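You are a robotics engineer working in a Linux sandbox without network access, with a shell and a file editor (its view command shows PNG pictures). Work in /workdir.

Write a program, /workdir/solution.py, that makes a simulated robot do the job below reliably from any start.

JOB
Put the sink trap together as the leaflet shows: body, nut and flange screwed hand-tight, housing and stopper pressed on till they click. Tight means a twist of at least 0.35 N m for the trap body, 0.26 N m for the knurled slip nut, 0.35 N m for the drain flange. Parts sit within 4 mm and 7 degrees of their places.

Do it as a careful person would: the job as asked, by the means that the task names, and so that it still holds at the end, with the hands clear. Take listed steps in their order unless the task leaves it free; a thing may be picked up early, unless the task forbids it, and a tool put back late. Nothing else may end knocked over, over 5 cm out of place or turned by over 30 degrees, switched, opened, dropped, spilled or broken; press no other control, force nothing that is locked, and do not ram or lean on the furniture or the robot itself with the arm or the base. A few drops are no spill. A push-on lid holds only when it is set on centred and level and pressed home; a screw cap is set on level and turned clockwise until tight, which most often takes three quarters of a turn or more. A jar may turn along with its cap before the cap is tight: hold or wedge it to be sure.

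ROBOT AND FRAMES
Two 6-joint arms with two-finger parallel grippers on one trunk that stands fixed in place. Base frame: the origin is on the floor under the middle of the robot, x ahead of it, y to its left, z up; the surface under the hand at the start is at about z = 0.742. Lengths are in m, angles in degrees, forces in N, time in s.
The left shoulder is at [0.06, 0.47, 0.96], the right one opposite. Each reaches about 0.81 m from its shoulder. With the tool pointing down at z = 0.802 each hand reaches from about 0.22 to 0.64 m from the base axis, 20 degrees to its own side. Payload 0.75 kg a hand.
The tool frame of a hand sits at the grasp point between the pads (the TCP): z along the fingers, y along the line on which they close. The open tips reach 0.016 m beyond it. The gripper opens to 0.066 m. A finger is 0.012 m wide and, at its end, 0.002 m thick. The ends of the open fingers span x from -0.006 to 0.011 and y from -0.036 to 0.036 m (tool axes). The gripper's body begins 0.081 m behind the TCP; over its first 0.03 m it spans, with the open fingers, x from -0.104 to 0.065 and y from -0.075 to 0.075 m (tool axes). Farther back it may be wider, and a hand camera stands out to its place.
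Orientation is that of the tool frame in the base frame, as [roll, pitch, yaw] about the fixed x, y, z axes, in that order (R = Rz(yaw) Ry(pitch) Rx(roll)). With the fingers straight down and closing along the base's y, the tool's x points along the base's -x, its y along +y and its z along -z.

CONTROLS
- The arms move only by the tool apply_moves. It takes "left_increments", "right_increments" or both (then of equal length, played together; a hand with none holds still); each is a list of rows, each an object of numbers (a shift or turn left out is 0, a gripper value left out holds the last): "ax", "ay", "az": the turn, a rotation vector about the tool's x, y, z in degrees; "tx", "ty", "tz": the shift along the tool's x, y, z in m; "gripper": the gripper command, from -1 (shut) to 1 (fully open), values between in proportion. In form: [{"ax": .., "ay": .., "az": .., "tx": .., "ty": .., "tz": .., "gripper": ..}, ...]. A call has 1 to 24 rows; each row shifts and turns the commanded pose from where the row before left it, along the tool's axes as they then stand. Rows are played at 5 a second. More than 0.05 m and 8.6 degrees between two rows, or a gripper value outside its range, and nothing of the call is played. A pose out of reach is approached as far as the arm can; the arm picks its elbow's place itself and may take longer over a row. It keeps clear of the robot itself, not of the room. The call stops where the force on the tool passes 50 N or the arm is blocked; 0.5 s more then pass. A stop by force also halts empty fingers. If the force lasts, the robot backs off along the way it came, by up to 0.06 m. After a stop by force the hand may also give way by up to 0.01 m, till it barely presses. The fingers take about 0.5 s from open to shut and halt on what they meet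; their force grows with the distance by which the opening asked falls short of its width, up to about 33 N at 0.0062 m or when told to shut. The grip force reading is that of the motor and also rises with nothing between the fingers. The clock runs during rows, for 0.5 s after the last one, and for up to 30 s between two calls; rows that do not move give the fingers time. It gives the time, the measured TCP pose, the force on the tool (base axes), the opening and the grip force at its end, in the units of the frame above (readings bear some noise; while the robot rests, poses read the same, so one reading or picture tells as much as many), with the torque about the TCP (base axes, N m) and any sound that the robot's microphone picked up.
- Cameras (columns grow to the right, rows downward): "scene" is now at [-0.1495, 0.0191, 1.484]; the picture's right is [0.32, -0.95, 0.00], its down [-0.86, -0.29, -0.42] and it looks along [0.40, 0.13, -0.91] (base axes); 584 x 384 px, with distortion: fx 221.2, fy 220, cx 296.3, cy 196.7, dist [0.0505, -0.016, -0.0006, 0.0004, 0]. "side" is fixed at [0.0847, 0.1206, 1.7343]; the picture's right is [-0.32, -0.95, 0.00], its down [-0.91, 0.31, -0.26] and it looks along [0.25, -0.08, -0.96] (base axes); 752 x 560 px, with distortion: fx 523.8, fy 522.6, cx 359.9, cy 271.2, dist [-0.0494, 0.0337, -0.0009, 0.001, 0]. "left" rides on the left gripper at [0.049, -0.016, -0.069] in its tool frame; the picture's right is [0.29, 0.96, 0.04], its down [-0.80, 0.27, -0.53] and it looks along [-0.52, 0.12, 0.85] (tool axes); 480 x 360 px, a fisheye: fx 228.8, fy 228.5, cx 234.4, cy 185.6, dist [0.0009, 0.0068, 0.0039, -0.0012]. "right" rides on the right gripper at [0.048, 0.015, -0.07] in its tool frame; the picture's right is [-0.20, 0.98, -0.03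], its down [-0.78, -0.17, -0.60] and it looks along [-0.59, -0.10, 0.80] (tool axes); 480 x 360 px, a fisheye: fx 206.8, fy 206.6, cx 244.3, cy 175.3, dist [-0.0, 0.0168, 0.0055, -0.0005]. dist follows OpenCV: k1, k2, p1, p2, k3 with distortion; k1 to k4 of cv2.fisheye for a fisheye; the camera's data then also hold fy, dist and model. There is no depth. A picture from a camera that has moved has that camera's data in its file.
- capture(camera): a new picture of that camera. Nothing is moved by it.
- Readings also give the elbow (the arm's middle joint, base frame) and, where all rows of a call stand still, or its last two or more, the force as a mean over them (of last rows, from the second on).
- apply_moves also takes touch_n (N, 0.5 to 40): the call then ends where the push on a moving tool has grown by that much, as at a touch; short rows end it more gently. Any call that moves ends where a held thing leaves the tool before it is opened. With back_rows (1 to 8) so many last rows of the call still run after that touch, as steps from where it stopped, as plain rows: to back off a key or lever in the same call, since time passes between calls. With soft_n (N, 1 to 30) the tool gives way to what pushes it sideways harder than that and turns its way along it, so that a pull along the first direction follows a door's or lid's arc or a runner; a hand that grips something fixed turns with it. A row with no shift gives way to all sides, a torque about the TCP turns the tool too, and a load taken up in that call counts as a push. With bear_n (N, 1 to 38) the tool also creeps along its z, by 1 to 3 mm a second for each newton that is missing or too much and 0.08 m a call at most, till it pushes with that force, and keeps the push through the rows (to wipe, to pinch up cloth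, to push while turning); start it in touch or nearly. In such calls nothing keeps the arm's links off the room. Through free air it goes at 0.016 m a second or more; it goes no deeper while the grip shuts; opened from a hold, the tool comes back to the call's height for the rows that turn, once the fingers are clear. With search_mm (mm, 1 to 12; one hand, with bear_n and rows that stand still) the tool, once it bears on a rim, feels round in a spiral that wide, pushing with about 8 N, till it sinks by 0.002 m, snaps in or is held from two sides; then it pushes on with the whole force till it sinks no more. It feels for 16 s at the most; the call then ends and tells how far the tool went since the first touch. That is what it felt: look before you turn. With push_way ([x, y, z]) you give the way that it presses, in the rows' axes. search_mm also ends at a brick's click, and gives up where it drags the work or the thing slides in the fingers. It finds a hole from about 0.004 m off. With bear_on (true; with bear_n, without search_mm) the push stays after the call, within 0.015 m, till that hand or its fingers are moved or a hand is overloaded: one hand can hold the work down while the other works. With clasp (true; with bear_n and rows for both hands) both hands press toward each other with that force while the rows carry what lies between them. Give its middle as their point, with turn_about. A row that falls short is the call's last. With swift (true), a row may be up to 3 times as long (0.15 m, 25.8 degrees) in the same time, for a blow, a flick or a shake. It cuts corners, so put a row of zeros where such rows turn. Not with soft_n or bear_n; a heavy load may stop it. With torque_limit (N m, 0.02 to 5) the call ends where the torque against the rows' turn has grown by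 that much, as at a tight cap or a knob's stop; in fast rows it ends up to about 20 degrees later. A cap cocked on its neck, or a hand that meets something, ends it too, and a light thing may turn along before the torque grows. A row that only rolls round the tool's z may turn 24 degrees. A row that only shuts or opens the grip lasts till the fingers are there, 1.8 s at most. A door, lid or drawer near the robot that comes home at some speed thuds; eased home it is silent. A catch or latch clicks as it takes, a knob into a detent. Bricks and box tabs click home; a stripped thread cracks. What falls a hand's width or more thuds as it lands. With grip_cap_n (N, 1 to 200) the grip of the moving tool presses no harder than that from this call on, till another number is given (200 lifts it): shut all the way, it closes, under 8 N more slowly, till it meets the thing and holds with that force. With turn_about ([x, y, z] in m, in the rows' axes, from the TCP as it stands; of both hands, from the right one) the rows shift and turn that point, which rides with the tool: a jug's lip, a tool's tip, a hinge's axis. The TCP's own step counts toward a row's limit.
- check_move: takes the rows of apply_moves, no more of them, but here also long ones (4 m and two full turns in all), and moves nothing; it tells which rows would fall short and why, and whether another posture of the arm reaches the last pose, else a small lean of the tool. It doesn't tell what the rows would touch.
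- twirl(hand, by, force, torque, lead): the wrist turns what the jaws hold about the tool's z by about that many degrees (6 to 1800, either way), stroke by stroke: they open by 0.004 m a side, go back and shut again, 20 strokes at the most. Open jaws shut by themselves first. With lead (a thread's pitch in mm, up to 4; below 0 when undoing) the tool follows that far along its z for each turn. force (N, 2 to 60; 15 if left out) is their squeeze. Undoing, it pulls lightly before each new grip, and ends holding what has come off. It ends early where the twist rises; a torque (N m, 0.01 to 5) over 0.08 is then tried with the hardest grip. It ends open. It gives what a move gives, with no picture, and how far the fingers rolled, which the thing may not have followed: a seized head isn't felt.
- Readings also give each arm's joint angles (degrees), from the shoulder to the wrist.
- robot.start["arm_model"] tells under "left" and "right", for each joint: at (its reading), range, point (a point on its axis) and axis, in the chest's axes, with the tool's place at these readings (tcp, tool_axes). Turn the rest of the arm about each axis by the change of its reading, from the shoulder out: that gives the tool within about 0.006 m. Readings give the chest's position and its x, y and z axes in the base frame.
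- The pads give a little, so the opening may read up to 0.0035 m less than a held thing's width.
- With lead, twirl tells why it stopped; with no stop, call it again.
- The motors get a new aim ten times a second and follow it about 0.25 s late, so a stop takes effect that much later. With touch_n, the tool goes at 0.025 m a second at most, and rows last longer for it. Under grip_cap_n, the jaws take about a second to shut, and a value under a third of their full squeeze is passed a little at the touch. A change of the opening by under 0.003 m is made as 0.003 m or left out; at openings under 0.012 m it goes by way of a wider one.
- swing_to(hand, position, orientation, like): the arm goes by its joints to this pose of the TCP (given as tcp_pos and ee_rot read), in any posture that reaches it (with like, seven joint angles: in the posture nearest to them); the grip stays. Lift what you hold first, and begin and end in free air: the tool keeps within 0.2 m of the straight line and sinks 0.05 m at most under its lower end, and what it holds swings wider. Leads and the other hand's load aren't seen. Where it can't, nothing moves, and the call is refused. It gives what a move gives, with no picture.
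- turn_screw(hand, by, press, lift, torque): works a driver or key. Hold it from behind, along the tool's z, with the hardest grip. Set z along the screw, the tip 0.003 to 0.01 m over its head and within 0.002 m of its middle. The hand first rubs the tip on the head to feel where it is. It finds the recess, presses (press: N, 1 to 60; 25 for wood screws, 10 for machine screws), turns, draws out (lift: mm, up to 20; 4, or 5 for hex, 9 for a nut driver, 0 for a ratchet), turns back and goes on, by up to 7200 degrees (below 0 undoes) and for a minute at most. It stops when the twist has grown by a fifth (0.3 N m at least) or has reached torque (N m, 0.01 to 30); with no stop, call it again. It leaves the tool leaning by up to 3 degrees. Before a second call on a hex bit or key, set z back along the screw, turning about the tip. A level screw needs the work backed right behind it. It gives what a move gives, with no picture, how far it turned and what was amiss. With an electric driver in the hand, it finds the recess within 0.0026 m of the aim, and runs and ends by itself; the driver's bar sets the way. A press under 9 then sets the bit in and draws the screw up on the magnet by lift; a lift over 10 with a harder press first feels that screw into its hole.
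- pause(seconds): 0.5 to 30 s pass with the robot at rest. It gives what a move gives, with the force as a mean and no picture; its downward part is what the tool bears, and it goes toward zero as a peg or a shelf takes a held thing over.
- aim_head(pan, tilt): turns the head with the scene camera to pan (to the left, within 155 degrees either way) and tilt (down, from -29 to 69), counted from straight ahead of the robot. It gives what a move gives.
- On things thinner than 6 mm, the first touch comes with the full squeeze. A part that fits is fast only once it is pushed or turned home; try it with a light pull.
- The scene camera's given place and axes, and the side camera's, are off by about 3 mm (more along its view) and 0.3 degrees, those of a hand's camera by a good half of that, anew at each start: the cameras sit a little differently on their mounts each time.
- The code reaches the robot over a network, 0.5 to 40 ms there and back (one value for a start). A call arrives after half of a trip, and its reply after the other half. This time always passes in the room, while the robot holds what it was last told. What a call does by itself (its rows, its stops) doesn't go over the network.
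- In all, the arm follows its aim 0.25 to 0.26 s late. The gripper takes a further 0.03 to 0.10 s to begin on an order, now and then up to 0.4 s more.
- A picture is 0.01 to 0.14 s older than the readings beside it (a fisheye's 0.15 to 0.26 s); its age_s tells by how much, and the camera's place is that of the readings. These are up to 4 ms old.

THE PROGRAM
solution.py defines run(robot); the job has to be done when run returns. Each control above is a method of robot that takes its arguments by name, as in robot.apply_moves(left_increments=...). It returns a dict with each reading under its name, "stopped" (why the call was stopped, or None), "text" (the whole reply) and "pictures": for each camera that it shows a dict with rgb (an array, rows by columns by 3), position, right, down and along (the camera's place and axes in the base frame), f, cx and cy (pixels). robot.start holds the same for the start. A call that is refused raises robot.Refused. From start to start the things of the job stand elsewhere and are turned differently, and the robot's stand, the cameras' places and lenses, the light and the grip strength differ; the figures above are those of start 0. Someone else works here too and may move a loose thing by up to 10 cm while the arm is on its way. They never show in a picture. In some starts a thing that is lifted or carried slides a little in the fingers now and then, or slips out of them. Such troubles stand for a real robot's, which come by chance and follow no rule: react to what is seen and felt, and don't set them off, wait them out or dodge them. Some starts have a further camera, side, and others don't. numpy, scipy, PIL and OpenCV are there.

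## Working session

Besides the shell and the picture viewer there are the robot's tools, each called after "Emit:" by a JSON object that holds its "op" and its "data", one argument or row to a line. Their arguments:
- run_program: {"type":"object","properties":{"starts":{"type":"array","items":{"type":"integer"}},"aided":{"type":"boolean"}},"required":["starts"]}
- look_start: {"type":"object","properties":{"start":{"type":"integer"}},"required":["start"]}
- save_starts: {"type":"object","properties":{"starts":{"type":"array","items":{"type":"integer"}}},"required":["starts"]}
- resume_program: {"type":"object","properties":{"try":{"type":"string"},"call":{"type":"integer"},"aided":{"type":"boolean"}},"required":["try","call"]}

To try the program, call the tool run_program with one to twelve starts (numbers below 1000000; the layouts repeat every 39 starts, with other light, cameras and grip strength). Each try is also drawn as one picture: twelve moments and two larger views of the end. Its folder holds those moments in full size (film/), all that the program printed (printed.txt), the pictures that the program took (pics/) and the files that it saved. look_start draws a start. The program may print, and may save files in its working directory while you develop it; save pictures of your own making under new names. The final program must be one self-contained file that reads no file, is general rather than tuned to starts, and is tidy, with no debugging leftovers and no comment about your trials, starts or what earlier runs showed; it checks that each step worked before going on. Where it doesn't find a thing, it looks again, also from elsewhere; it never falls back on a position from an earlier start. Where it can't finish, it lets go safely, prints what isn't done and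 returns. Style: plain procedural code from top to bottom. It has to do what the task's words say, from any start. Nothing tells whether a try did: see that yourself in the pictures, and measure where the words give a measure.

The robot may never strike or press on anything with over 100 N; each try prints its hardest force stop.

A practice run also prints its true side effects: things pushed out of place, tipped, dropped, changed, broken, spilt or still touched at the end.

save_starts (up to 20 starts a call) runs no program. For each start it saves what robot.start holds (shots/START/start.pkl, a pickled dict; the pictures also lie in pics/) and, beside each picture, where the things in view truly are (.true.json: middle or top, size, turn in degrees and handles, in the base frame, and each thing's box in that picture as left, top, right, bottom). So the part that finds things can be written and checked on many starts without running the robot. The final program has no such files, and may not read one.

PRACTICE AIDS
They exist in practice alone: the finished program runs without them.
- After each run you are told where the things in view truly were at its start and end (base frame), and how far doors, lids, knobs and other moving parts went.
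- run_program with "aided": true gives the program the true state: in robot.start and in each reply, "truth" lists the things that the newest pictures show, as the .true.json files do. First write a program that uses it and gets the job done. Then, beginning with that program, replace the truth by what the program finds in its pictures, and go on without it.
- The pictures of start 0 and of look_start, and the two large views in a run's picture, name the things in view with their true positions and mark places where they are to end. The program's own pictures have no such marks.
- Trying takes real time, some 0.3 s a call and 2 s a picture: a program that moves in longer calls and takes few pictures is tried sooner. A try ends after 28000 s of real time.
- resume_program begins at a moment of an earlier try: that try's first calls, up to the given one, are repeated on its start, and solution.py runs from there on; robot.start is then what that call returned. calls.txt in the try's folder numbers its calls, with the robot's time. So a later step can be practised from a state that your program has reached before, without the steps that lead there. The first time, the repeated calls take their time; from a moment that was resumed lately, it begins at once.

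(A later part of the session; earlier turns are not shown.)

View /workdir/tmp/m.png

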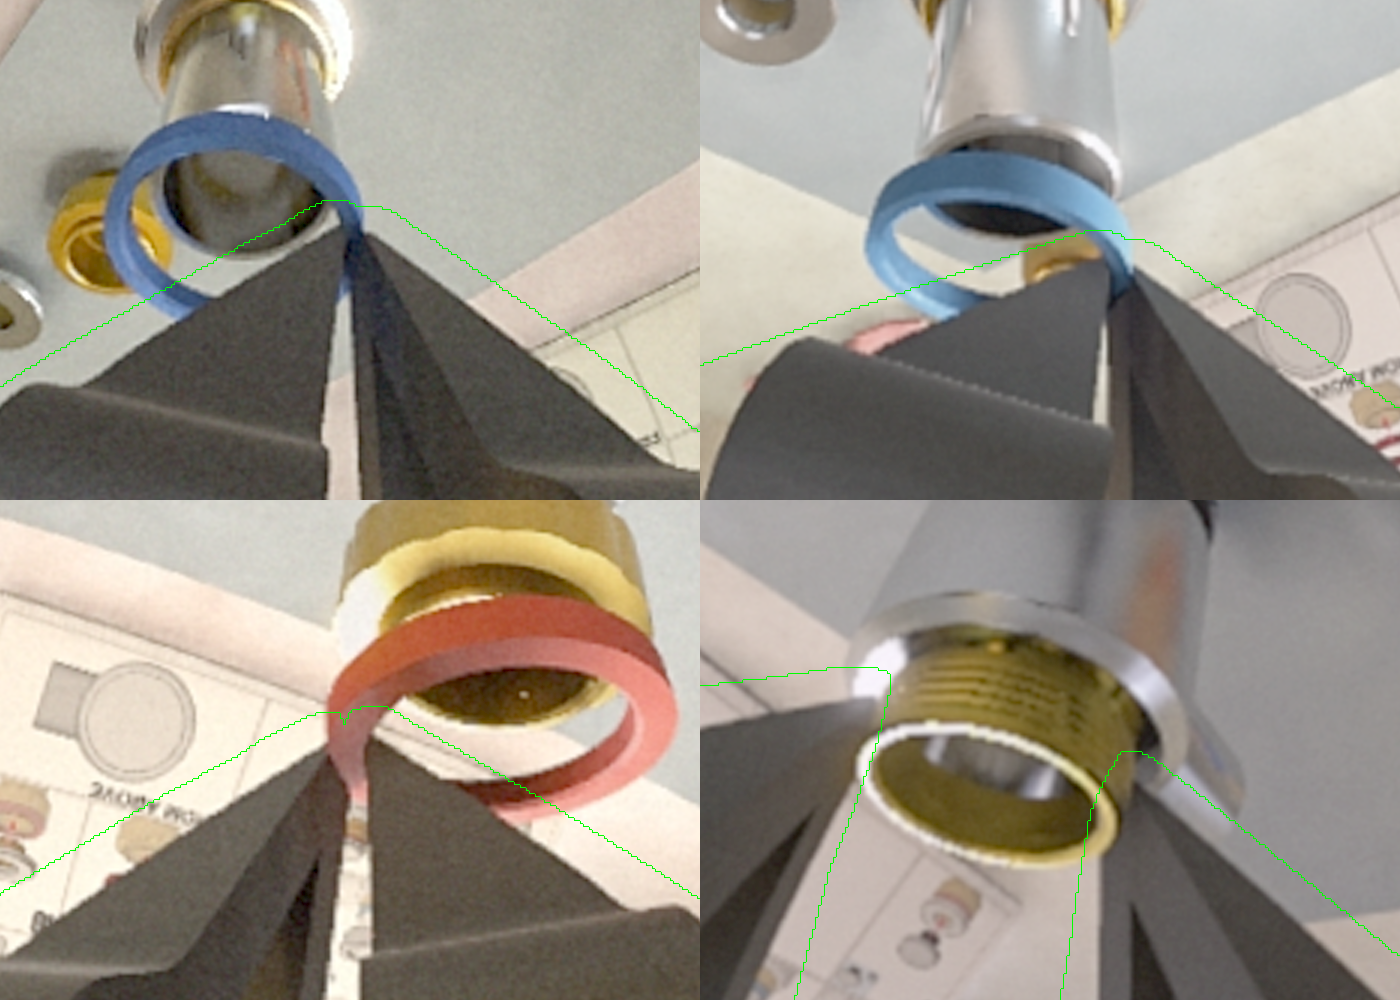

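```bash
cd /workdir && cp -r src tmp/src_051 && wc -l src/*.py && cat src/35_calib.py src/70_look.py
```

```text
   13 src/00_head.py
   73 src/10_math.py
  205 src/20_arm.py
   50 src/30_cam.py
  152 src/35_calib.py
  224 src/40_parts.py
   42 src/50_survey.py
  233 src/55_find.py
  179 src/60_moves.py
  143 src/70_look.py
  187 src/75_grasp.py
  370 src/80_build.py
   54 src/90_run.py
 1925 total


# ---------------------------------------------------------------- finding the arms' errors

PIXEL = 1 / 215.0
READ_NOISE = 0.03 * DEG
ERROR_SPREAD = np.r_[np.array([1.5, 1, 1, 3, 3, 3, 0.6, 0.8, 0.8]) * DEG, [2 * MM] * 3, [0.2 * DEG] * 3]


def finger_hulls(gap):
    """Corners of the convex pieces that make up both fingers, in the tool's frame."""
    levels = np.array([(17, -1, 10, 3), (0, -9, 14, 9), (-56, -34, 28, 30), (-80, -34, 28, 36)]) * MM
    return [np.array([[x, side * (gap / 2 + y), z] for z, low, high, thick in levels[k:k + 2]
                      for x in (low, high) for y in (0, thick)]) for side in (-1, 1) for k in range(3)]


def paint_hull(mask, pixels):
    cv2.fillConvexPoly(mask, cv2.convexHull(np.round(pixels).astype(np.int32)), 0)


def clear_view(shot):
    """Mask of the picture without the fingers and the lens's dark rim."""
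    if shot.clear is None:
        mask = np.zeros(shot.lens["rgb"].shape[:2], np.uint8)
        centre = np.array([shot.lens["cx"], shot.lens["cy"]])
        rim = to_pixels(shot.lens, np.array([np.sin(58 * DEG), 0, np.cos(58 * DEG)])) - centre
        cv2.circle(mask, np.round(centre).astype(int).tolist(), int(rim[0]), 1, -1)
        into_camera = inverse(camera_in_tool(shot.arm))
        for hull in finger_hulls(shot.gap):
            points = np.vstack([(hull[:, None] * k + hull * (1 - k)).reshape(-1, 3) for k in (0.25, 0.5)])
            paint_hull(mask, to_pixels(shot.lens, apply(into_camera, points)))
        shot.clear = cv2.erode(mask, np.ones((5, 5)), borderValue=0)
    return shot.clear


def camera_slopes(job, shots):
    """How each camera shifts and turns with both arms' errors and with each picture's reading noise."""
    slopes = np.zeros((len(shots), 6, 30 + 6 * len(shots)))
    for k, shot in enumerate(shots):
        arm, read, first = shot.arm, shot.reads[shot.arm.name], 15 * (shot.arm is job.arms[1])
        joints = jacobian(arm, true_angles(arm, read), camera_pose(shot)[:3, 3])
        slopes[k, :, first:first + 9] = joints @ joint_errors(arm, read)
        slopes[k, :, first + 9:first + 15] = np.kron(np.eye(2), tool_pose(arm, read)[:3, :3])
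        slopes[k, :, 30 + 6 * k:36 + 6 * k] = joints
    return slopes


def correct_arms(job, shots, change):
    for k, arm in enumerate(job.arms):
        arm.errors = arm.errors + change[15 * k:15 * k + 15]
    for shot, noise in zip(shots, change[30:].reshape(-1, 6)):
        shot.reads[shot.arm.name] += noise
        shot.clear = None


def match_features(shots):
    """Rays to distinct spots in all pictures, the picture of each, and the pairs that look alike."""
    sift = cv2.SIFT_create(1200, contrastThreshold=0.012, enable_precise_upscale=True)
    rays, looks, pairs = [], [], []
    for shot in shots:
        spots, look = sift.detectAndCompute(cv2.cvtColor(shot.rgb, cv2.COLOR_RGB2GRAY), clear_view(shot))
        fine = np.array([spot.size < 10 for spot in spots])
        rays.append(to_rays(shot.lens, [spot.pt for spot in spots])[fine])
        looks.append(np.sqrt(look / look.sum(1, keepdims=True))[fine])
    first = np.cumsum([0] + [len(r) for r in rays])
    for i in range(len(shots)):
        for j in range(i):
            unlike = 1 - looks[i] @ looks[j].T
            mine, theirs = np.arange(len(unlike)), unlike.argmin(1)
            best, second = np.partition(unlike, 1, axis=1)[:, :2].T
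            good = (unlike.argmin(0)[theirs] == mine) & (best < 0.65 * second)
            pairs.append(np.c_[first[i] + mine[good], first[j] + theirs[good]])
    return np.vstack(rays), np.repeat(np.arange(len(shots)), np.diff(first)), np.vstack(pairs)


def world_rays(shots, rays, picture):
    cameras = np.array([camera_pose(shot) for shot in shots])[picture]
    return cameras[:, :3, 3], np.einsum("nij,nj->ni", cameras[:, :3, :3], rays)


def make_rays_meet(job, shots, rays, picture, pairs):
    """First estimate of the arms' errors: matched rays have to cross. Returns the pairs that do."""
    one, two = pairs.T
    spread = np.tile(ERROR_SPREAD, 2)
    for tolerance in np.geomspace(12, 0.6, 24):
        eyes, ways = world_rays(shots, rays, picture)
        a, b, base = ways[one], ways[two], eyes[two] - eyes[one]
        size = PIXEL * np.sqrt(length(np.cross(base, a)) ** 2 + length(np.cross(base, b)) ** 2 + 1e-4)
        normal = np.cross(a, b)
        miss = (normal * base).sum(1) / size
        cameras = camera_slopes(job, shots)[:, :, :30]
        slope = (np.einsum("ni,nij->nj", np.c_[-normal, np.cross(a, np.cross(b, base))], cameras[picture[one]])
                 + np.einsum("ni,nij->nj", np.c_[normal, np.cross(b, np.cross(base, a))], cameras[picture[two]]))
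        slope /= size[:, None]
        weight = 0.1 / (tolerance ** 2 + miss ** 2)
        errors = np.concatenate([arm.errors for arm in job.arms])
        correct_arms(job, [], -np.linalg.solve((slope.T * weight) @ slope + np.diag(spread ** -2),
                                               slope.T @ (weight * miss) + errors / spread ** 2))
    return pairs[abs(miss) < 1.5]


def triangulate(eyes, ways, spot):
    """Where each spot's rays meet, each ray's miss in pixels, and how wide apart the spot's rays are."""
    across = np.eye(3) - ways[:, :, None] * ways[:, None, :]
    miss = np.zeros(len(spot))
    for _ in range(8):
        weighted = across / (1 + miss ** 2)[:, None, None]
        normal, pull = np.zeros((spot.max() + 1, 3, 3)), np.zeros((spot.max() + 1, 3, 1))
        np.add.at(normal, spot, weighted)
        np.add.at(pull, spot, weighted @ eyes[:, :, None])
        points = np.linalg.solve(normal + 1e-12 * np.eye(3), pull)[:, :, 0]
        miss = length(unit(points[spot] - eyes) - ways) / PIXEL
    values = abs(np.linalg.eigvalsh(normal)) + 1e-20
    return points, miss, np.sqrt(values[:, 0] / values[:, 2])


def calibrate(job, shots):
    """Bundle adjustment of the joints' and camera mounts' errors on spots that several pictures share."""
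    rays, picture, pairs = match_features(shots)
    pairs = make_rays_meet(job, shots, rays, picture, pairs)
    links = sparse.coo_matrix((np.ones(len(pairs)), pairs.T), (len(rays),) * 2)
    spot = connected_components(links, directed=False)[1]
    points, miss, width = triangulate(*world_rays(shots, rays, picture), spot)
    keep = (miss < 2.5) & (width[spot] > 0.03)
    keep &= np.bincount(spot, keep)[spot] >= 3
    rays, picture = rays[keep], picture[keep]
    used, spot = np.unique(spot[keep], return_inverse=True)
    points, rows = points[used], np.arange(len(rays) + 1)
    spread = np.r_[np.tile(ERROR_SPREAD, 2), np.full(6 * len(shots), READ_NOISE)]
    total = np.r_[job.arms[0].errors, job.arms[1].errors, np.zeros(6 * len(shots))]
    for _ in range(15):
        eyes, ways = world_rays(shots, rays, picture)
        seen, far = unit(points[spot] - eyes), length(points[spot] - eyes)
        miss = length(seen - ways) / PIXEL
        weight = (1 / PIXEL / np.sqrt(0.1 + miss ** 2))[:, None, None]
        by_point = (np.eye(3) - seen[:, :, None] * seen[:, None, :]) / far[:, None, None] * weight
        by_camera = np.concatenate([-by_point, cross_matrix(ways) * weight], 2)
        cameras = sparse.bsr_matrix((by_camera, picture, rows), (3 * len(rays), 6 * len(shots))).tocsr()
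        spots = sparse.bsr_matrix((by_point, spot, rows), (3 * len(rays), 3 * len(points))).tocsr()
        firmness = np.zeros((len(points), 3, 3)) + 10 * np.eye(3)
        np.add.at(firmness, spot, by_point.transpose(0, 2, 1) @ by_point)
        give = sparse.block_diag(np.linalg.inv(firmness)).tocsr()
        residual, coupling = ((seen - ways) * weight[:, 0]).ravel(), cameras.T @ spots
        slopes = camera_slopes(job, shots).reshape(6 * len(shots), -1)
        normal = slopes.T @ (cameras.T @ cameras - coupling @ give @ coupling.T).toarray() @ slopes
        pull = slopes.T @ (cameras.T @ residual - coupling @ (give @ (spots.T @ residual)))
        change = -np.linalg.solve(normal + np.diag(spread ** -2), pull + total / spread ** 2)
        points -= (give @ (spots.T @ residual + coupling.T @ (slopes @ change))).reshape(-1, 3)
        total += change
        correct_arms(job, shots, change)
    return Record(points=points, miss=np.median(miss), count=np.bincount(picture, miss < 0.7, len(shots)),
                  firmness=normal + np.diag(spread ** -2))


# ---------------------------------------------------------------- close looks

def outward(arm, point):
    return np.arctan2(*(point - arm.shoulder)[1::-1])


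def viewpoints(job, arm, parts):
    """Two tool poses, well apart, from which the hand's camera sees much of the parts' outlines."""
    target, options = top_of(job, parts[0]), []
    tool, load = tool_pose(arm), load_points(job, arm)
    shot = Record(arm=arm, lens=arm.lens, gap=arm.gap, clear=None, reads={a.name: a.read for a in job.arms})
    for lean in (0, 15, 30, 40, 50):
        yaw = outward(arm, target)
        rotation = leaning(yaw, lean * DEG)
        lowest = (np.vstack([hand_points(arm.gap)[0], load]) @ rotation[2]).min()
        for back in (-50, -25, 0, 25, 50):
            for aside in (-60, -30, 30, 60):
                place = target + about(2, yaw) @ [-back * MM, aside * MM, 16 * MM - lowest]
                q = solve(arm, pose(rotation, place))
                if q is None or q[4] < 20 * DEG or spare_reach(arm, q) < 22 * MM:
                    continue
                if clearance(job, arm, pose(rotation, place), arm.gap, load=load) < 10 * MM:
                    continue
                shot.reads[arm.name] = q - joint_errors(arm, q) @ arm.errors[:9]
                eye = camera_pose(shot)[:3, 3]
                seen = sum(len(in_sight(job, shot, part, job.parts.values(), 6 * MM)[0]) for part in parts)
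                options.append((seen / length(eye - target), unit(eye - target), pose(rotation, place)))
    pairs = [(one, two) for k, one in enumerate(options) for two in options[:k]]
    if not pairs:
        raise RuntimeError("the %s hand can't get a view of the %s" % (arm.name, parts[0].name))
    best = max(pairs, key=lambda p: p[0][0] * p[1][0] * min(length(p[0][1] - p[1][1]), 0.6))
    return sorted((option[2] for option in best), key=lambda view: length(view[:3, 3] - tool[:3, 3]))


def two_views(job, arm, parts):
    shots = []
    for view in viewpoints(job, arm, parts):
        travel(job, arm, view)
        shots.append(snap(job, arm))
    return shots


def refit(job, shots, parts, wide=0.0, tilt=0.01 * DEG, high=0.2 * MM):
    """Bring parts that hang together into line with the pictures; wide and high: how far off they may be."""
    others, before = list(job.parts.values()), place_of(parts[0], shots[0])
    if wide:
        rough_fit(job, shots, parts, others, wide, high)
    score = fit_parts(job, shots, parts, others, doubt=1.2 * MM + 10 * MM * tilt, tilt=tilt, lift=high)
    trace_fit(job, shots, parts, before, score)
    return score


def see_load(job, arm, shots):
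    """See how the held part sits in the fingers, in which it may have slid; returns the fit's score."""
    part, before = arm.holds, arm.holds.frame
    firm, frame = refit(job, shots, [part], tilt=(3 if part.name in RINGS else 0.7) * DEG, high=0.7 * MM), part.frame
    part.frame = before
    slid = refit(job, shots, [part], wide=7 * MM, tilt=7 * DEG, high=7 * MM)
    if slid < firm + 0.05:
        part.frame = frame
    return max(firm, slid)


def check_load(job, arm, shots):
    if see_load(job, arm, shots) < FOUND or not grips(job, arm, arm.holds):
        raise RuntimeError("the %s doesn't show in the fingers" % arm.holds.name)


def on_axis(job, height):
    """A point on the trap's axis, at a height in mm of the nominal size."""
    return job.parts["cup"].frame[:3, 3] + height * MM * job.scale * UP


def height_of(job, point):
    return (point[2] - job.parts["cup"].frame[2, 3]) / MM / job.scale


def trap_parts(job):
    return [job.parts[name] for name in job.built]


def parts_near(job, part):
    """A part of the trap and the firm parts that are about as high, the topmost first."""
    parts = [each for each in trap_parts(job) if each is part or each.name not in RINGS + ("strainer",)]
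    parts.sort(key=lambda each: -top_of(job, each)[2])
    return [each for each in parts if abs(top_of(job, each) - top_of(job, part))[2] < 50 * MM]


def centre_trap(job, point):
    for part in trap_parts(job):
        part.frame = pose(np.eye(3), [point[0], point[1], part.frame[2, 3]])


def check_trap(job, shots, part, high=0.2 * MM, error=0.2 * MM):
    """Find the trap's axis where it passes through a part, whose height on the trap may be off by high.
    Returns how much higher, within an error, the whole trap shows to this hand than it was reckoned."""
    parts = parts_near(job, part)
    frames = [each.frame for each in parts]
    for wide in (0, 36 * MM):
        for each, frame in zip(parts, frames):
            each.frame = frame
        rough_fit(job, shots, parts, job.parts.values(), wide, 0)
        if refit(job, shots, parts, wide=9 * MM, high=error) > SURE:
            break
    higher = (parts[0].frame - frames[0])[2, 3] * UP
    centre_trap(job, parts[0].frame[:3, 3])
    score = refit(job, shots, [part], high=high)
    centre_trap(job, part.frame[:3, 3])
    move_parts(parts, pose(np.eye(3), -higher))
    if score < FOUND:
        raise RuntimeError("the %s doesn't show where it was" % part.name)
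    return higher


def outlet_heading(job, shots):
    """Which way the trap body's outlet points."""
    body, angles = job.parts["body"], np.arange(72) * 5 * DEG
    outlet = Record(name="outlet", shape=np.array([(11.5, 13, 20, 48, 0, 0)]) * MM)
    frames = [body.frame @ pose(about(2, angle) @ about(1, np.pi / 2), 30 * MM * job.scale * UP) for angle in angles]
    return angles[np.argmax([try_shifts(job, shots, [copy_at(outlet, frame)], [body], np.zeros((1, 3)), 1.0, 2 * MM)
                             for frame in frames])]


def see_gasket(job, shots, seat):
    """How far the gasket's top lies above its seat, and how that grows toward x and y, in mm. The neck hides
    the far side of a seated gasket, so its outer edge is sought there at all heights."""
    gasket, lifts, found = job.parts["gasket"], np.arange(-3, 20, 0.4), 0
    out = np.array([heading(angle) for angle in np.arange(72) * 5 * DEG])
    for shot in shots:
        cup = copy_at(job.parts["cup"], job.parts["cup"].frame)
        fit_parts(job, [shot], [cup], [job.parts["strainer"]], doubt=1.2 * MM, tilt=0.01 * DEG, lift=0.01 * MM)
        eye = apply(inverse(cup.frame), camera_pose(shot)[:3, 3])
        points = job.scale * (gasket.shape[0, 1] * out + (seat - 0.4 + lifts[:, None, None]) * MM * UP)
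        hidden = behind(job.scale * cup.shape[-1:] * [1, 1.08, 1, 1, 1, 1], points.reshape(-1, 3), eye)
        seen = ~hidden.reshape(-1, len(out)) & (out[:, :2] @ unit(eye[:2]) < 0.2)
        edges = along_edges(shot, apply(cup.frame, points), np.cross(UP, out))
        found = found + (edges - 0.35) * seen
    planes = lattice((10, 8, 8), 0.5) + [8, 0, 0]
    rows = np.round((planes[:, :1] + planes[:, 1:] @ out[:, :2].T - lifts[0]) / 0.4).astype(int)
    inside = (rows.min(1) >= 0) & (rows.max(1) < len(lifts))
    return planes[inside][found[rows[inside], np.arange(len(out))].sum(1).argmax()]
```

```bash
cd /workdir && cat src/40_parts.py && cat tmp/z1.py tmp/z2.py tmp/z3.py tmp/z4.py
```

```text
# ---------------------------------------------------------------- parts

# Each part is a stack of tubes, in mm at the nominal size:
# inner radius, outer radius, bottom, top, and the bevels of the top's inner and outer edge.
SHAPES = {
    "cup": [(18.8, 27, 1, 40, 0, 0), (18.8, 22.5, 40, 52, 0.7, 0.8)],
    "strainer": [(14, 17.2, 0, 17.5, 0, 0), (0, 2.5, 17.5, 41.5, 0, 0), (0, 6.4, 41.5, 55.3, 0, 0)],
    "gasket": [(23.2, 27, 0, 3, 0, 0)],
    "body": [(16.5, 27, 0, 44, 0, 3.7), (16.5, 20, 44, 56, 0.7, 0.8)],
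    "pipe": [(13, 16, 0, 75, 0.6, 0.6)],
    "washer": [(16.7, 19.5, 0, 6, 0, 0)],
    "nut": [(16.4, 24.8, 0, 18, 0, 1.1)],
    "housing": [(16.4, 20, 0, 16, 0, 0), (16.4, 26.7, 16, 33, 0, 0), (16.4, 19.7, 33, 39, 0.7, 0.7)],
    "seal": [(20.5, 27, 0, 7, 0, 0)],
    "flange": [(12.5, 16, 0, 13.5, 0, 0), (12.5, 29, 13.5, 21, 1, 1)],
    "stopper": [(0, 11.8, 0, 17, 0, 0), (0, 24, 17, 24, 0, 0.9)],
}
RINGS = ("gasket", "washer", "seal")
EDGE_STEPS = np.arange(-12, 12.1, 0.5)
# Shares of a part's outline that the pictures must bear out for it to count as found, and as beyond doubt.
FOUND = 0.24
SURE = 0.35


def make_part(name, frame):
    """frame: the middle of the part's underside, in the base frame or, while a hand holds it, in the tool's."""
    return Record(name=name, shape=np.array(SHAPES[name]) * MM, frame=frame, hand=None, heading=0.0, turned=0.0)


def copy_at(part, frame):
    return Record(name=part.name, shape=part.shape, frame=frame, hand=None)


def carrier_of(part, shot=None):
    return np.eye(4) if part.hand is None else tool_pose(part.hand, shot and shot.reads[part.hand.name])


def place_of(part, shot=None):
    return carrier_of(part, shot) @ part.frame


def top_of(job, part):
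    return apply(place_of(part), part.shape[-1, 3] * job.scale * UP)


def middle_of(job, part):
    return apply(place_of(part), part.shape[-1, 3] * job.scale / 2 * UP)


def heights(job, part):
    """How low and how high a part reaches, however it lies."""
    frame = place_of(part)
    along, across = part.shape[:, 2:4] * frame[2, 2], part.shape[:, 1:2] * length(frame[:2, 2])
    return frame[2, 3] + job.scale * np.array([(along - across).min(), (along + across).max()])


def behind(tubes, points, eye):
    """Which of the points the tubes hide from the eye; all in the tubes' frame."""
    solids = np.vstack([tubes[:, :4] - tubes[:, 5:] * [0, 0, 0, 1], tubes[:, :4] + tubes[:, [4, 5, 5, 5]] * [1, -1, 0, 0]])
    inner, outer, low, high = (solids + np.array([1, -1, 1, -1]) * 0.15 * MM).T[:, :, None]
    way = eye - points + 1e-9
    ends = np.sort(np.clip([(low - points[:, 2]) / way[:, 2], (high - points[:, 2]) / way[:, 2]], 0, 1), 0)
    closest = np.clip(-(points * way)[:, :2].sum(1) / (way ** 2)[:, :2].sum(1), *ends)
    radius = length(points[:, :2] + np.array([*ends, closest])[..., None] * way[:, :2])
    return np.any((ends[1] > ends[0]) & (radius[2] < outer) & (radius.max(0) > inner), 0)


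def rims(part):
    """Radius and height of the circular edges that show on a part, at the nominal size."""
    if part.name in RINGS:
        return np.array([(r, z) for r in part.shape[0, :2] for z in (0.5 * MM, part.shape[0, 3] - 0.4 * MM)])
    found = set()
    for inner, _, _, high, bevel, _ in part.shape[part.shape[:, 0] > 0][-1:]:
        found |= {(inner + bevel, high), (inner, high - bevel)}
    for _, outer, low, high, _, bevel in part.shape:
        found |= {(outer, low), (outer, high - bevel), (outer - bevel, high)}
    return np.array(sorted(found))


def outline(job, part, eye, spacing):
    """Points on the rims and flanks that the eye sees, and the way the outline runs there."""
    tubes, points, ways = part.shape * job.scale, [], []
    for radius, z in rims(part) * job.scale:
        angle = np.linspace(0, 2 * np.pi, int(2 * np.pi * radius / spacing), endpoint=False)
        points.append(np.c_[radius * np.cos(angle), radius * np.sin(angle), z + 0 * angle])
        ways.append(np.c_[-np.sin(angle), np.cos(angle), 0 * angle])
    for _, outer, low, high, _, bevel in tubes[tubes[:, 1] < 0.7 * length(eye[:2])]:
        z = np.arange(low + spacing / 2, high - bevel, spacing)[:, None]
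        for side in (-1, 1):
            points.append(outer * heading(np.arctan2(eye[1], eye[0]) + side * np.arccos(outer / length(eye[:2])))
                          + z * UP)
            ways.append(UP + 0 * z)
    points, ways = np.vstack(points), np.vstack(ways)
    seen = ~behind(tubes, points, eye)
    return points[seen], ways[seen]


def contrast(shot):
    """The picture, smoothed a little, on a scale on which its grain is about the same everywhere."""
    if shot.smooth is None:
        shot.smooth = cv2.GaussianBlur(np.sqrt(shot.rgb.astype(np.float32) + 20), (0, 0), 0.7)
    return shot.smooth


def edge_map(shot, blur):
    """Which way the picture's edges run, as the cosine and sine of twice the angle; strong ones count no more."""
    if blur not in shot.maps:
        x, y = (cv2.Scharr(contrast(shot), cv2.CV_32F, k, 1 - k, scale=1 / 32) for k in (1, 0))
        power = (x * x + y * y).sum(2)
        level = 0.5 * power + cv2.GaussianBlur(power, (0, 0), 1.5) + 0.1
        field = np.dstack([(y * y - x * x).sum(2), -2 * (x * y).sum(2)]) * (clear_view(shot) / level)[..., None]
        shot.maps[blur] = cv2.GaussianBlur(field, (0, 0), blur)
    return shot.maps[blur]


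def in_sight(job, shot, part, others, spacing):
    """The part's outline in the base frame, without what the fingers and other parts hide."""
    frame, eye = place_of(part, shot), camera_pose(shot)[:3, 3]
    points, ways = outline(job, part, apply(inverse(frame), eye), spacing)
    points = apply(frame, points)
    seen = sample(clear_view(shot), project(shot, points)) > 0
    for other in others:
        into = inverse(place_of(other, shot))
        apart = angle_between(-apply(into, eye), into[:3, :3] @ (frame[:3, 3] - eye))
        if other is not part and apart * length(apply(into, eye)) < 0.11:
            seen &= ~behind(other.shape * job.scale, apply(into, points), apply(into, eye))
    return points[seen], ways[seen] @ frame[:3, :3].T


def edges_near(job, shot, part, others=(), spacing=2 * MM):
    """Follow a part's outline through a picture. Gives its points, how the picture's outline shifts
    crosswise when they move, and where and how strong the edges are that lie beside each."""
    points, ways = in_sight(job, shot, part, others, spacing)
    nudged = project(shot, points[:, None] + 0.1 * MM * np.eye(4, 3, -1))
    pixels, slope = nudged[:, 0], (nudged[:, 1:] - nudged[:, :1]) / (0.1 * MM)
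    along = np.einsum("ni,nij->nj", ways, slope)
    across = unit(along)[:, ::-1] * [1, -1]
    grid = pixels[:, None] + across[:, None] * EDGE_STEPS[:, None]
    profile = sum(sample(contrast(shot), grid + k * spacing * along[:, None]) for k in (-0.33, 0, 0.33)) / 3
    step = length(profile[:, 2:] - profile[:, :-2])
    before, at, after = step[:, :-2], step[:, 1:-1], step[:, 2:]
    peak = (at > before) & (at >= after) & (sample(clear_view(shot), grid[:, 2:-2]) > 0)
    return Record(points=points, pixels=pixels, slope=np.einsum("nij,nj->ni", slope, across),
                  offset=EDGE_STEPS[2:-2] + peak * 0.25 * (after - before) / (abs(2 * at - before - after) + 1e-9),
                  strength=peak * at ** 2 / (at ** 2 + 0.6 ** 2), span=np.minimum(length(along) * spacing, 4))


def likeness(edges, blur):
    """For each outline point: how well edges within blur pixels bear it out, and their mean offset."""
    weight = edges.strength * np.exp(-0.5 * (edges.offset / blur) ** 2)
    total = weight.sum(1)
    return np.minimum(total, 1), (weight * edges.offset).sum(1) / (total + 1e-9)


def along_edges(shot, points, ways, shifts=0.0, blur=0.7):
    """How well a picture's edges run the given ways at the points, after each of the shifts."""
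    along = unit(project(shot, points + 0.1 * MM * ways) - project(shot, points))
    found = sample(edge_map(shot, blur), project(shot, points + shifts))
    return found[..., 0] * (along[..., 0] ** 2 - along[..., 1] ** 2) + found[..., 1] * 2 * along.prod(-1)


def try_shifts(job, shots, parts, others, shifts, blur=0.7, spacing=4 * MM):
    """How well the parts' outlines would lie on the pictures' edges after each of the shifts."""
    total, count = np.zeros(len(shifts)), 1
    for shot in shots:
        for part in parts:
            points, ways = in_sight(job, shot, part, others, spacing)
            carried = (place_of(part, shot) @ inverse(place_of(part, shots[0])))[:3, :3]
            total += along_edges(shot, points, ways, (shifts @ carried.T)[:, None], blur).sum(1)
            count += len(points)
    return total / count


def lattice(reach, step):
    """Shifts in even steps, up to a reach along x, y and z."""
    axes = [np.arange(-int(r / step), int(r / step) + 1) * step for r in reach]
    return np.stack(np.meshgrid(*axes, indexing="ij"), -1).reshape(-1, 3)


def move_parts(parts, move, shot=None):
    for part in parts:
        part.frame = inverse(carrier_of(part, shot)) @ move @ place_of(part, shot)


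def rough_fit(job, shots, parts, others, wide, high):
    shifts = lattice((wide, wide, high), 1.2 * MM)
    move_parts(parts, pose(np.eye(3), shifts[try_shifts(job, shots, parts, others, shifts).argmax()]), shots[0])


def fit_parts(job, shots, parts, others=(), doubt=3 * MM, tilt=2 * DEG, size=1e-5, lift=9 * MM):
    """Shift and tilt parts that hang together until their outlines lie on the pictures' edges.
    Returns the share of the outline that is borne out."""
    start = place_of(parts[0], shots[0])
    spread = np.r_[3 * doubt, 3 * doubt, lift, tilt, tilt, size, np.full(3 * len(shots), 0.3 * MM)]
    total, score = np.zeros(len(spread)), 0.0
    for reach in np.geomspace(doubt, 0.15 * MM, 14):
        normal, pull, borne, whole = np.diag(spread ** -2), -total / spread ** 2, 0, 1e-9
        frame = place_of(parts[0], shots[0])
        centre = apply(frame, parts[0].shape[-1, 3] * job.scale * UP)
        for k, shot in enumerate(shots):
            carried = place_of(parts[0], shot) @ inverse(frame)
            for part in parts:
                edges = edges_near(job, shot, part, [*parts, *others])
                slope = edges.slope @ carried[:3, :3]
                lever = apply(inverse(carried), edges.points) - centre
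                rows = np.zeros((len(slope), len(spread)))
                rows[:, :6] = np.c_[slope, np.cross(lever, slope) @ start[:3, :2], (lever * slope).sum(1)]
                rows[:, 6 + 3 * k:9 + 3 * k] = slope * (part.hand is not shot.arm)
                edges.offset = edges.offset - (rows[:, 6:] @ total[6:])[:, None]
                blur = np.clip(reach * length(slope), 0.6, 5)
                weight, offset = likeness(edges, blur[:, None])
                borne, whole = borne + weight @ edges.span, whole + edges.span.sum()
                weight = 0.05 * weight * edges.span / blur ** 2
                normal += (rows.T * weight) @ rows
                pull += rows.T @ (weight * offset)
        change = np.linalg.solve(normal, pull) * 1.3
        total += change
        job.scale *= 1 + change[5]
        move_parts(parts, shifted(swung(np.eye(4), turn(start[:3, :2] @ change[3:5]), centre),
                                  change[:3] + change[5] * (frame[:3, 3] - centre)), shots[0])
        score = borne / whole
    return score
from off import *
import harn, lib
lib.trace_fit=lambda *a:None
def groups(k):
    d=rundir(k); job=pickle.load(open(glob.glob(d+'/state_*.pkl')[0],'rb')); job.truth={}
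    job,shots=load(k,job); done=set()
    for n,tag,kw,i in job.notes:
        if tag!='look' or (n,kw['fit'][0]) in done: continue
        done.add((n,kw['fit'][0]))
        for a,e in zip(job.arms,kw['errors']): a.errors=e
        job.scale=kw['scale']
        for nm,(F,h) in kw['parts'].items():
            job.parts[nm]=p=make_part(nm,F); p.hand=h and job.arms[h=='right']
        yield job,shots[i-kw['count']:i],[job.parts[x] for x in kw['fit']],float(kw['label'].split()[1]),n
        for s in shots[i-kw['count']:i]: s.smooth=None; s.maps={}; s.clear=None
if __name__=='__main__':
  for k in sys.argv[1:]:
    one,two=[],[]; last=None
    for job,shots,parts,sc,n in groups(k):
        if parts[0].hand: continue
        key=(parts[0].name,shots[0].arm.name,len(shots),abs(shots[0].reads[shots[0].arm.name][5]-shots[-1].reads[shots[0].arm.name][5])>2)
        if key==last: continue
        last=key; z=parts[0].frame[2,3]
        s=refit(job,shots,parts,wide=5*MM,high=6*MM)
        (one if len(shots)==1 else two).append('%s%s %+.1f(%.0f>%.0f)'%(parts[0].name[:3],shots[0].arm.name[0].upper()+'v'*int(key[3]),(parts[0].frame[2,3]-z)/MM,sc*100,s*100))
    print(k,'TAKE',' '.join(one)); print('   TRAP',' '.join(two),flush=True)
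import sys; sys.path.insert(0,'/workdir/tmp')
from z1 import *
def strat(job,shots,part,high,margin,tilt):
    before=part.frame
    firm,frame=refit(job,shots,[part],tilt=(3 if part.name in RINGS else tilt)*DEG,high=high*MM),part.frame
    part.frame=before
    slid=refit(job,shots,[part],wide=7*MM,tilt=7*DEG,high=7*MM)
    if slid<firm+margin: part.frame=frame
S=[(.7,.05,.7),(.7,0,.7),(2,.05,.7),(2,0,.7),(5,.05,.7),(5,.02,2),(.7,-1,.7)]
def err(job,p,shot,ref):
    c=true_part(shot.truth,p.name,job.scale).frame[:3,3]+UP*p.shape[-1,3]*job.scale/2
    return (apply(place_of(p,shot),UP*p.shape[-1,3]*job.scale/2)-c-job.off)/MM
res=[]
for k in sys.argv[2:]:
    cur=None; base=None; lastn=-99
    for job,shots,parts,sc,n in groups(k):
        p=parts[0]
        if not p.hand:
            if n==lastn and LONG[p.name] in shots[-1].truth: base=err(job,p,shots[-1],None)
            else: cur=None
            continue
        if cur is None: cur=[p.frame]*len(S); base=None
        lastn=n; row=[]
        for i,s in enumerate(S):
            p.frame=cur[i]; strat(job,shots,p,*s); cur[i]=p.frame
            if base is not None and len(shots)==1: row.append(err(job,p,shots[-1],None)-base)
        if row: res.append((k,n,p.name,np.array(row)))
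pickle.dump(res,open('/workdir/tmp/z2_%s.pkl'%sys.argv[1],'wb'))
from off import *
R=sum([pickle.load(open('/workdir/tmp/z2_%s.pkl'%x,'rb')) for x in 'ab'],[])
for name in list(SHAPES)[1:]:
    E=np.array([length(r[3][:,:2]) for r in R if r[2]==name]); print('%-9s'%name,len(E),'rms',np.sqrt((E**2).mean(0)),'max',E.max(0))
for r in R:
    if r[2] in('washer','seal'): print(r[0],r[1],r[2],np.round(length(r[3][:,:2]),1).tolist(),'z',np.round(r[3][[0,2,6],2],1).tolist())
import sys; sys.path.insert(0,'/workdir/tmp')
from z1 import *
ims=[]
for k,nm in (('44_15','washer'),('50_9','washer'),('50_6','seal'),('50_7','body')):
    last=None
    for job,shots,parts,sc,n in groups(k):
        p=parts[0]
        if p.name==nm and p.hand:
            s=shots[-1]; im=cv2.resize(np.ascontiguousarray(s.rgb[...,::-1]),None,fx=3,fy=3,interpolation=cv2.INTER_CUBIC)
            im=(255*(im/255.)**.6).astype('u1')
            cs,_=cv2.findContours(cv2.resize(clear_view(s),None,fx=3,fy=3,interpolation=0),cv2.RETR_LIST,cv2.CHAIN_APPROX_NONE); cv2.drawContours(im,cs,-1,(0,255,0),1)
            last=im[180:680,380:1080]
    ims.append(last)
cv2.imwrite('/workdir/tmp/m.png',np.vstack([np.hstack(ims[:2]),np.hstack(ims[2:])]))
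```

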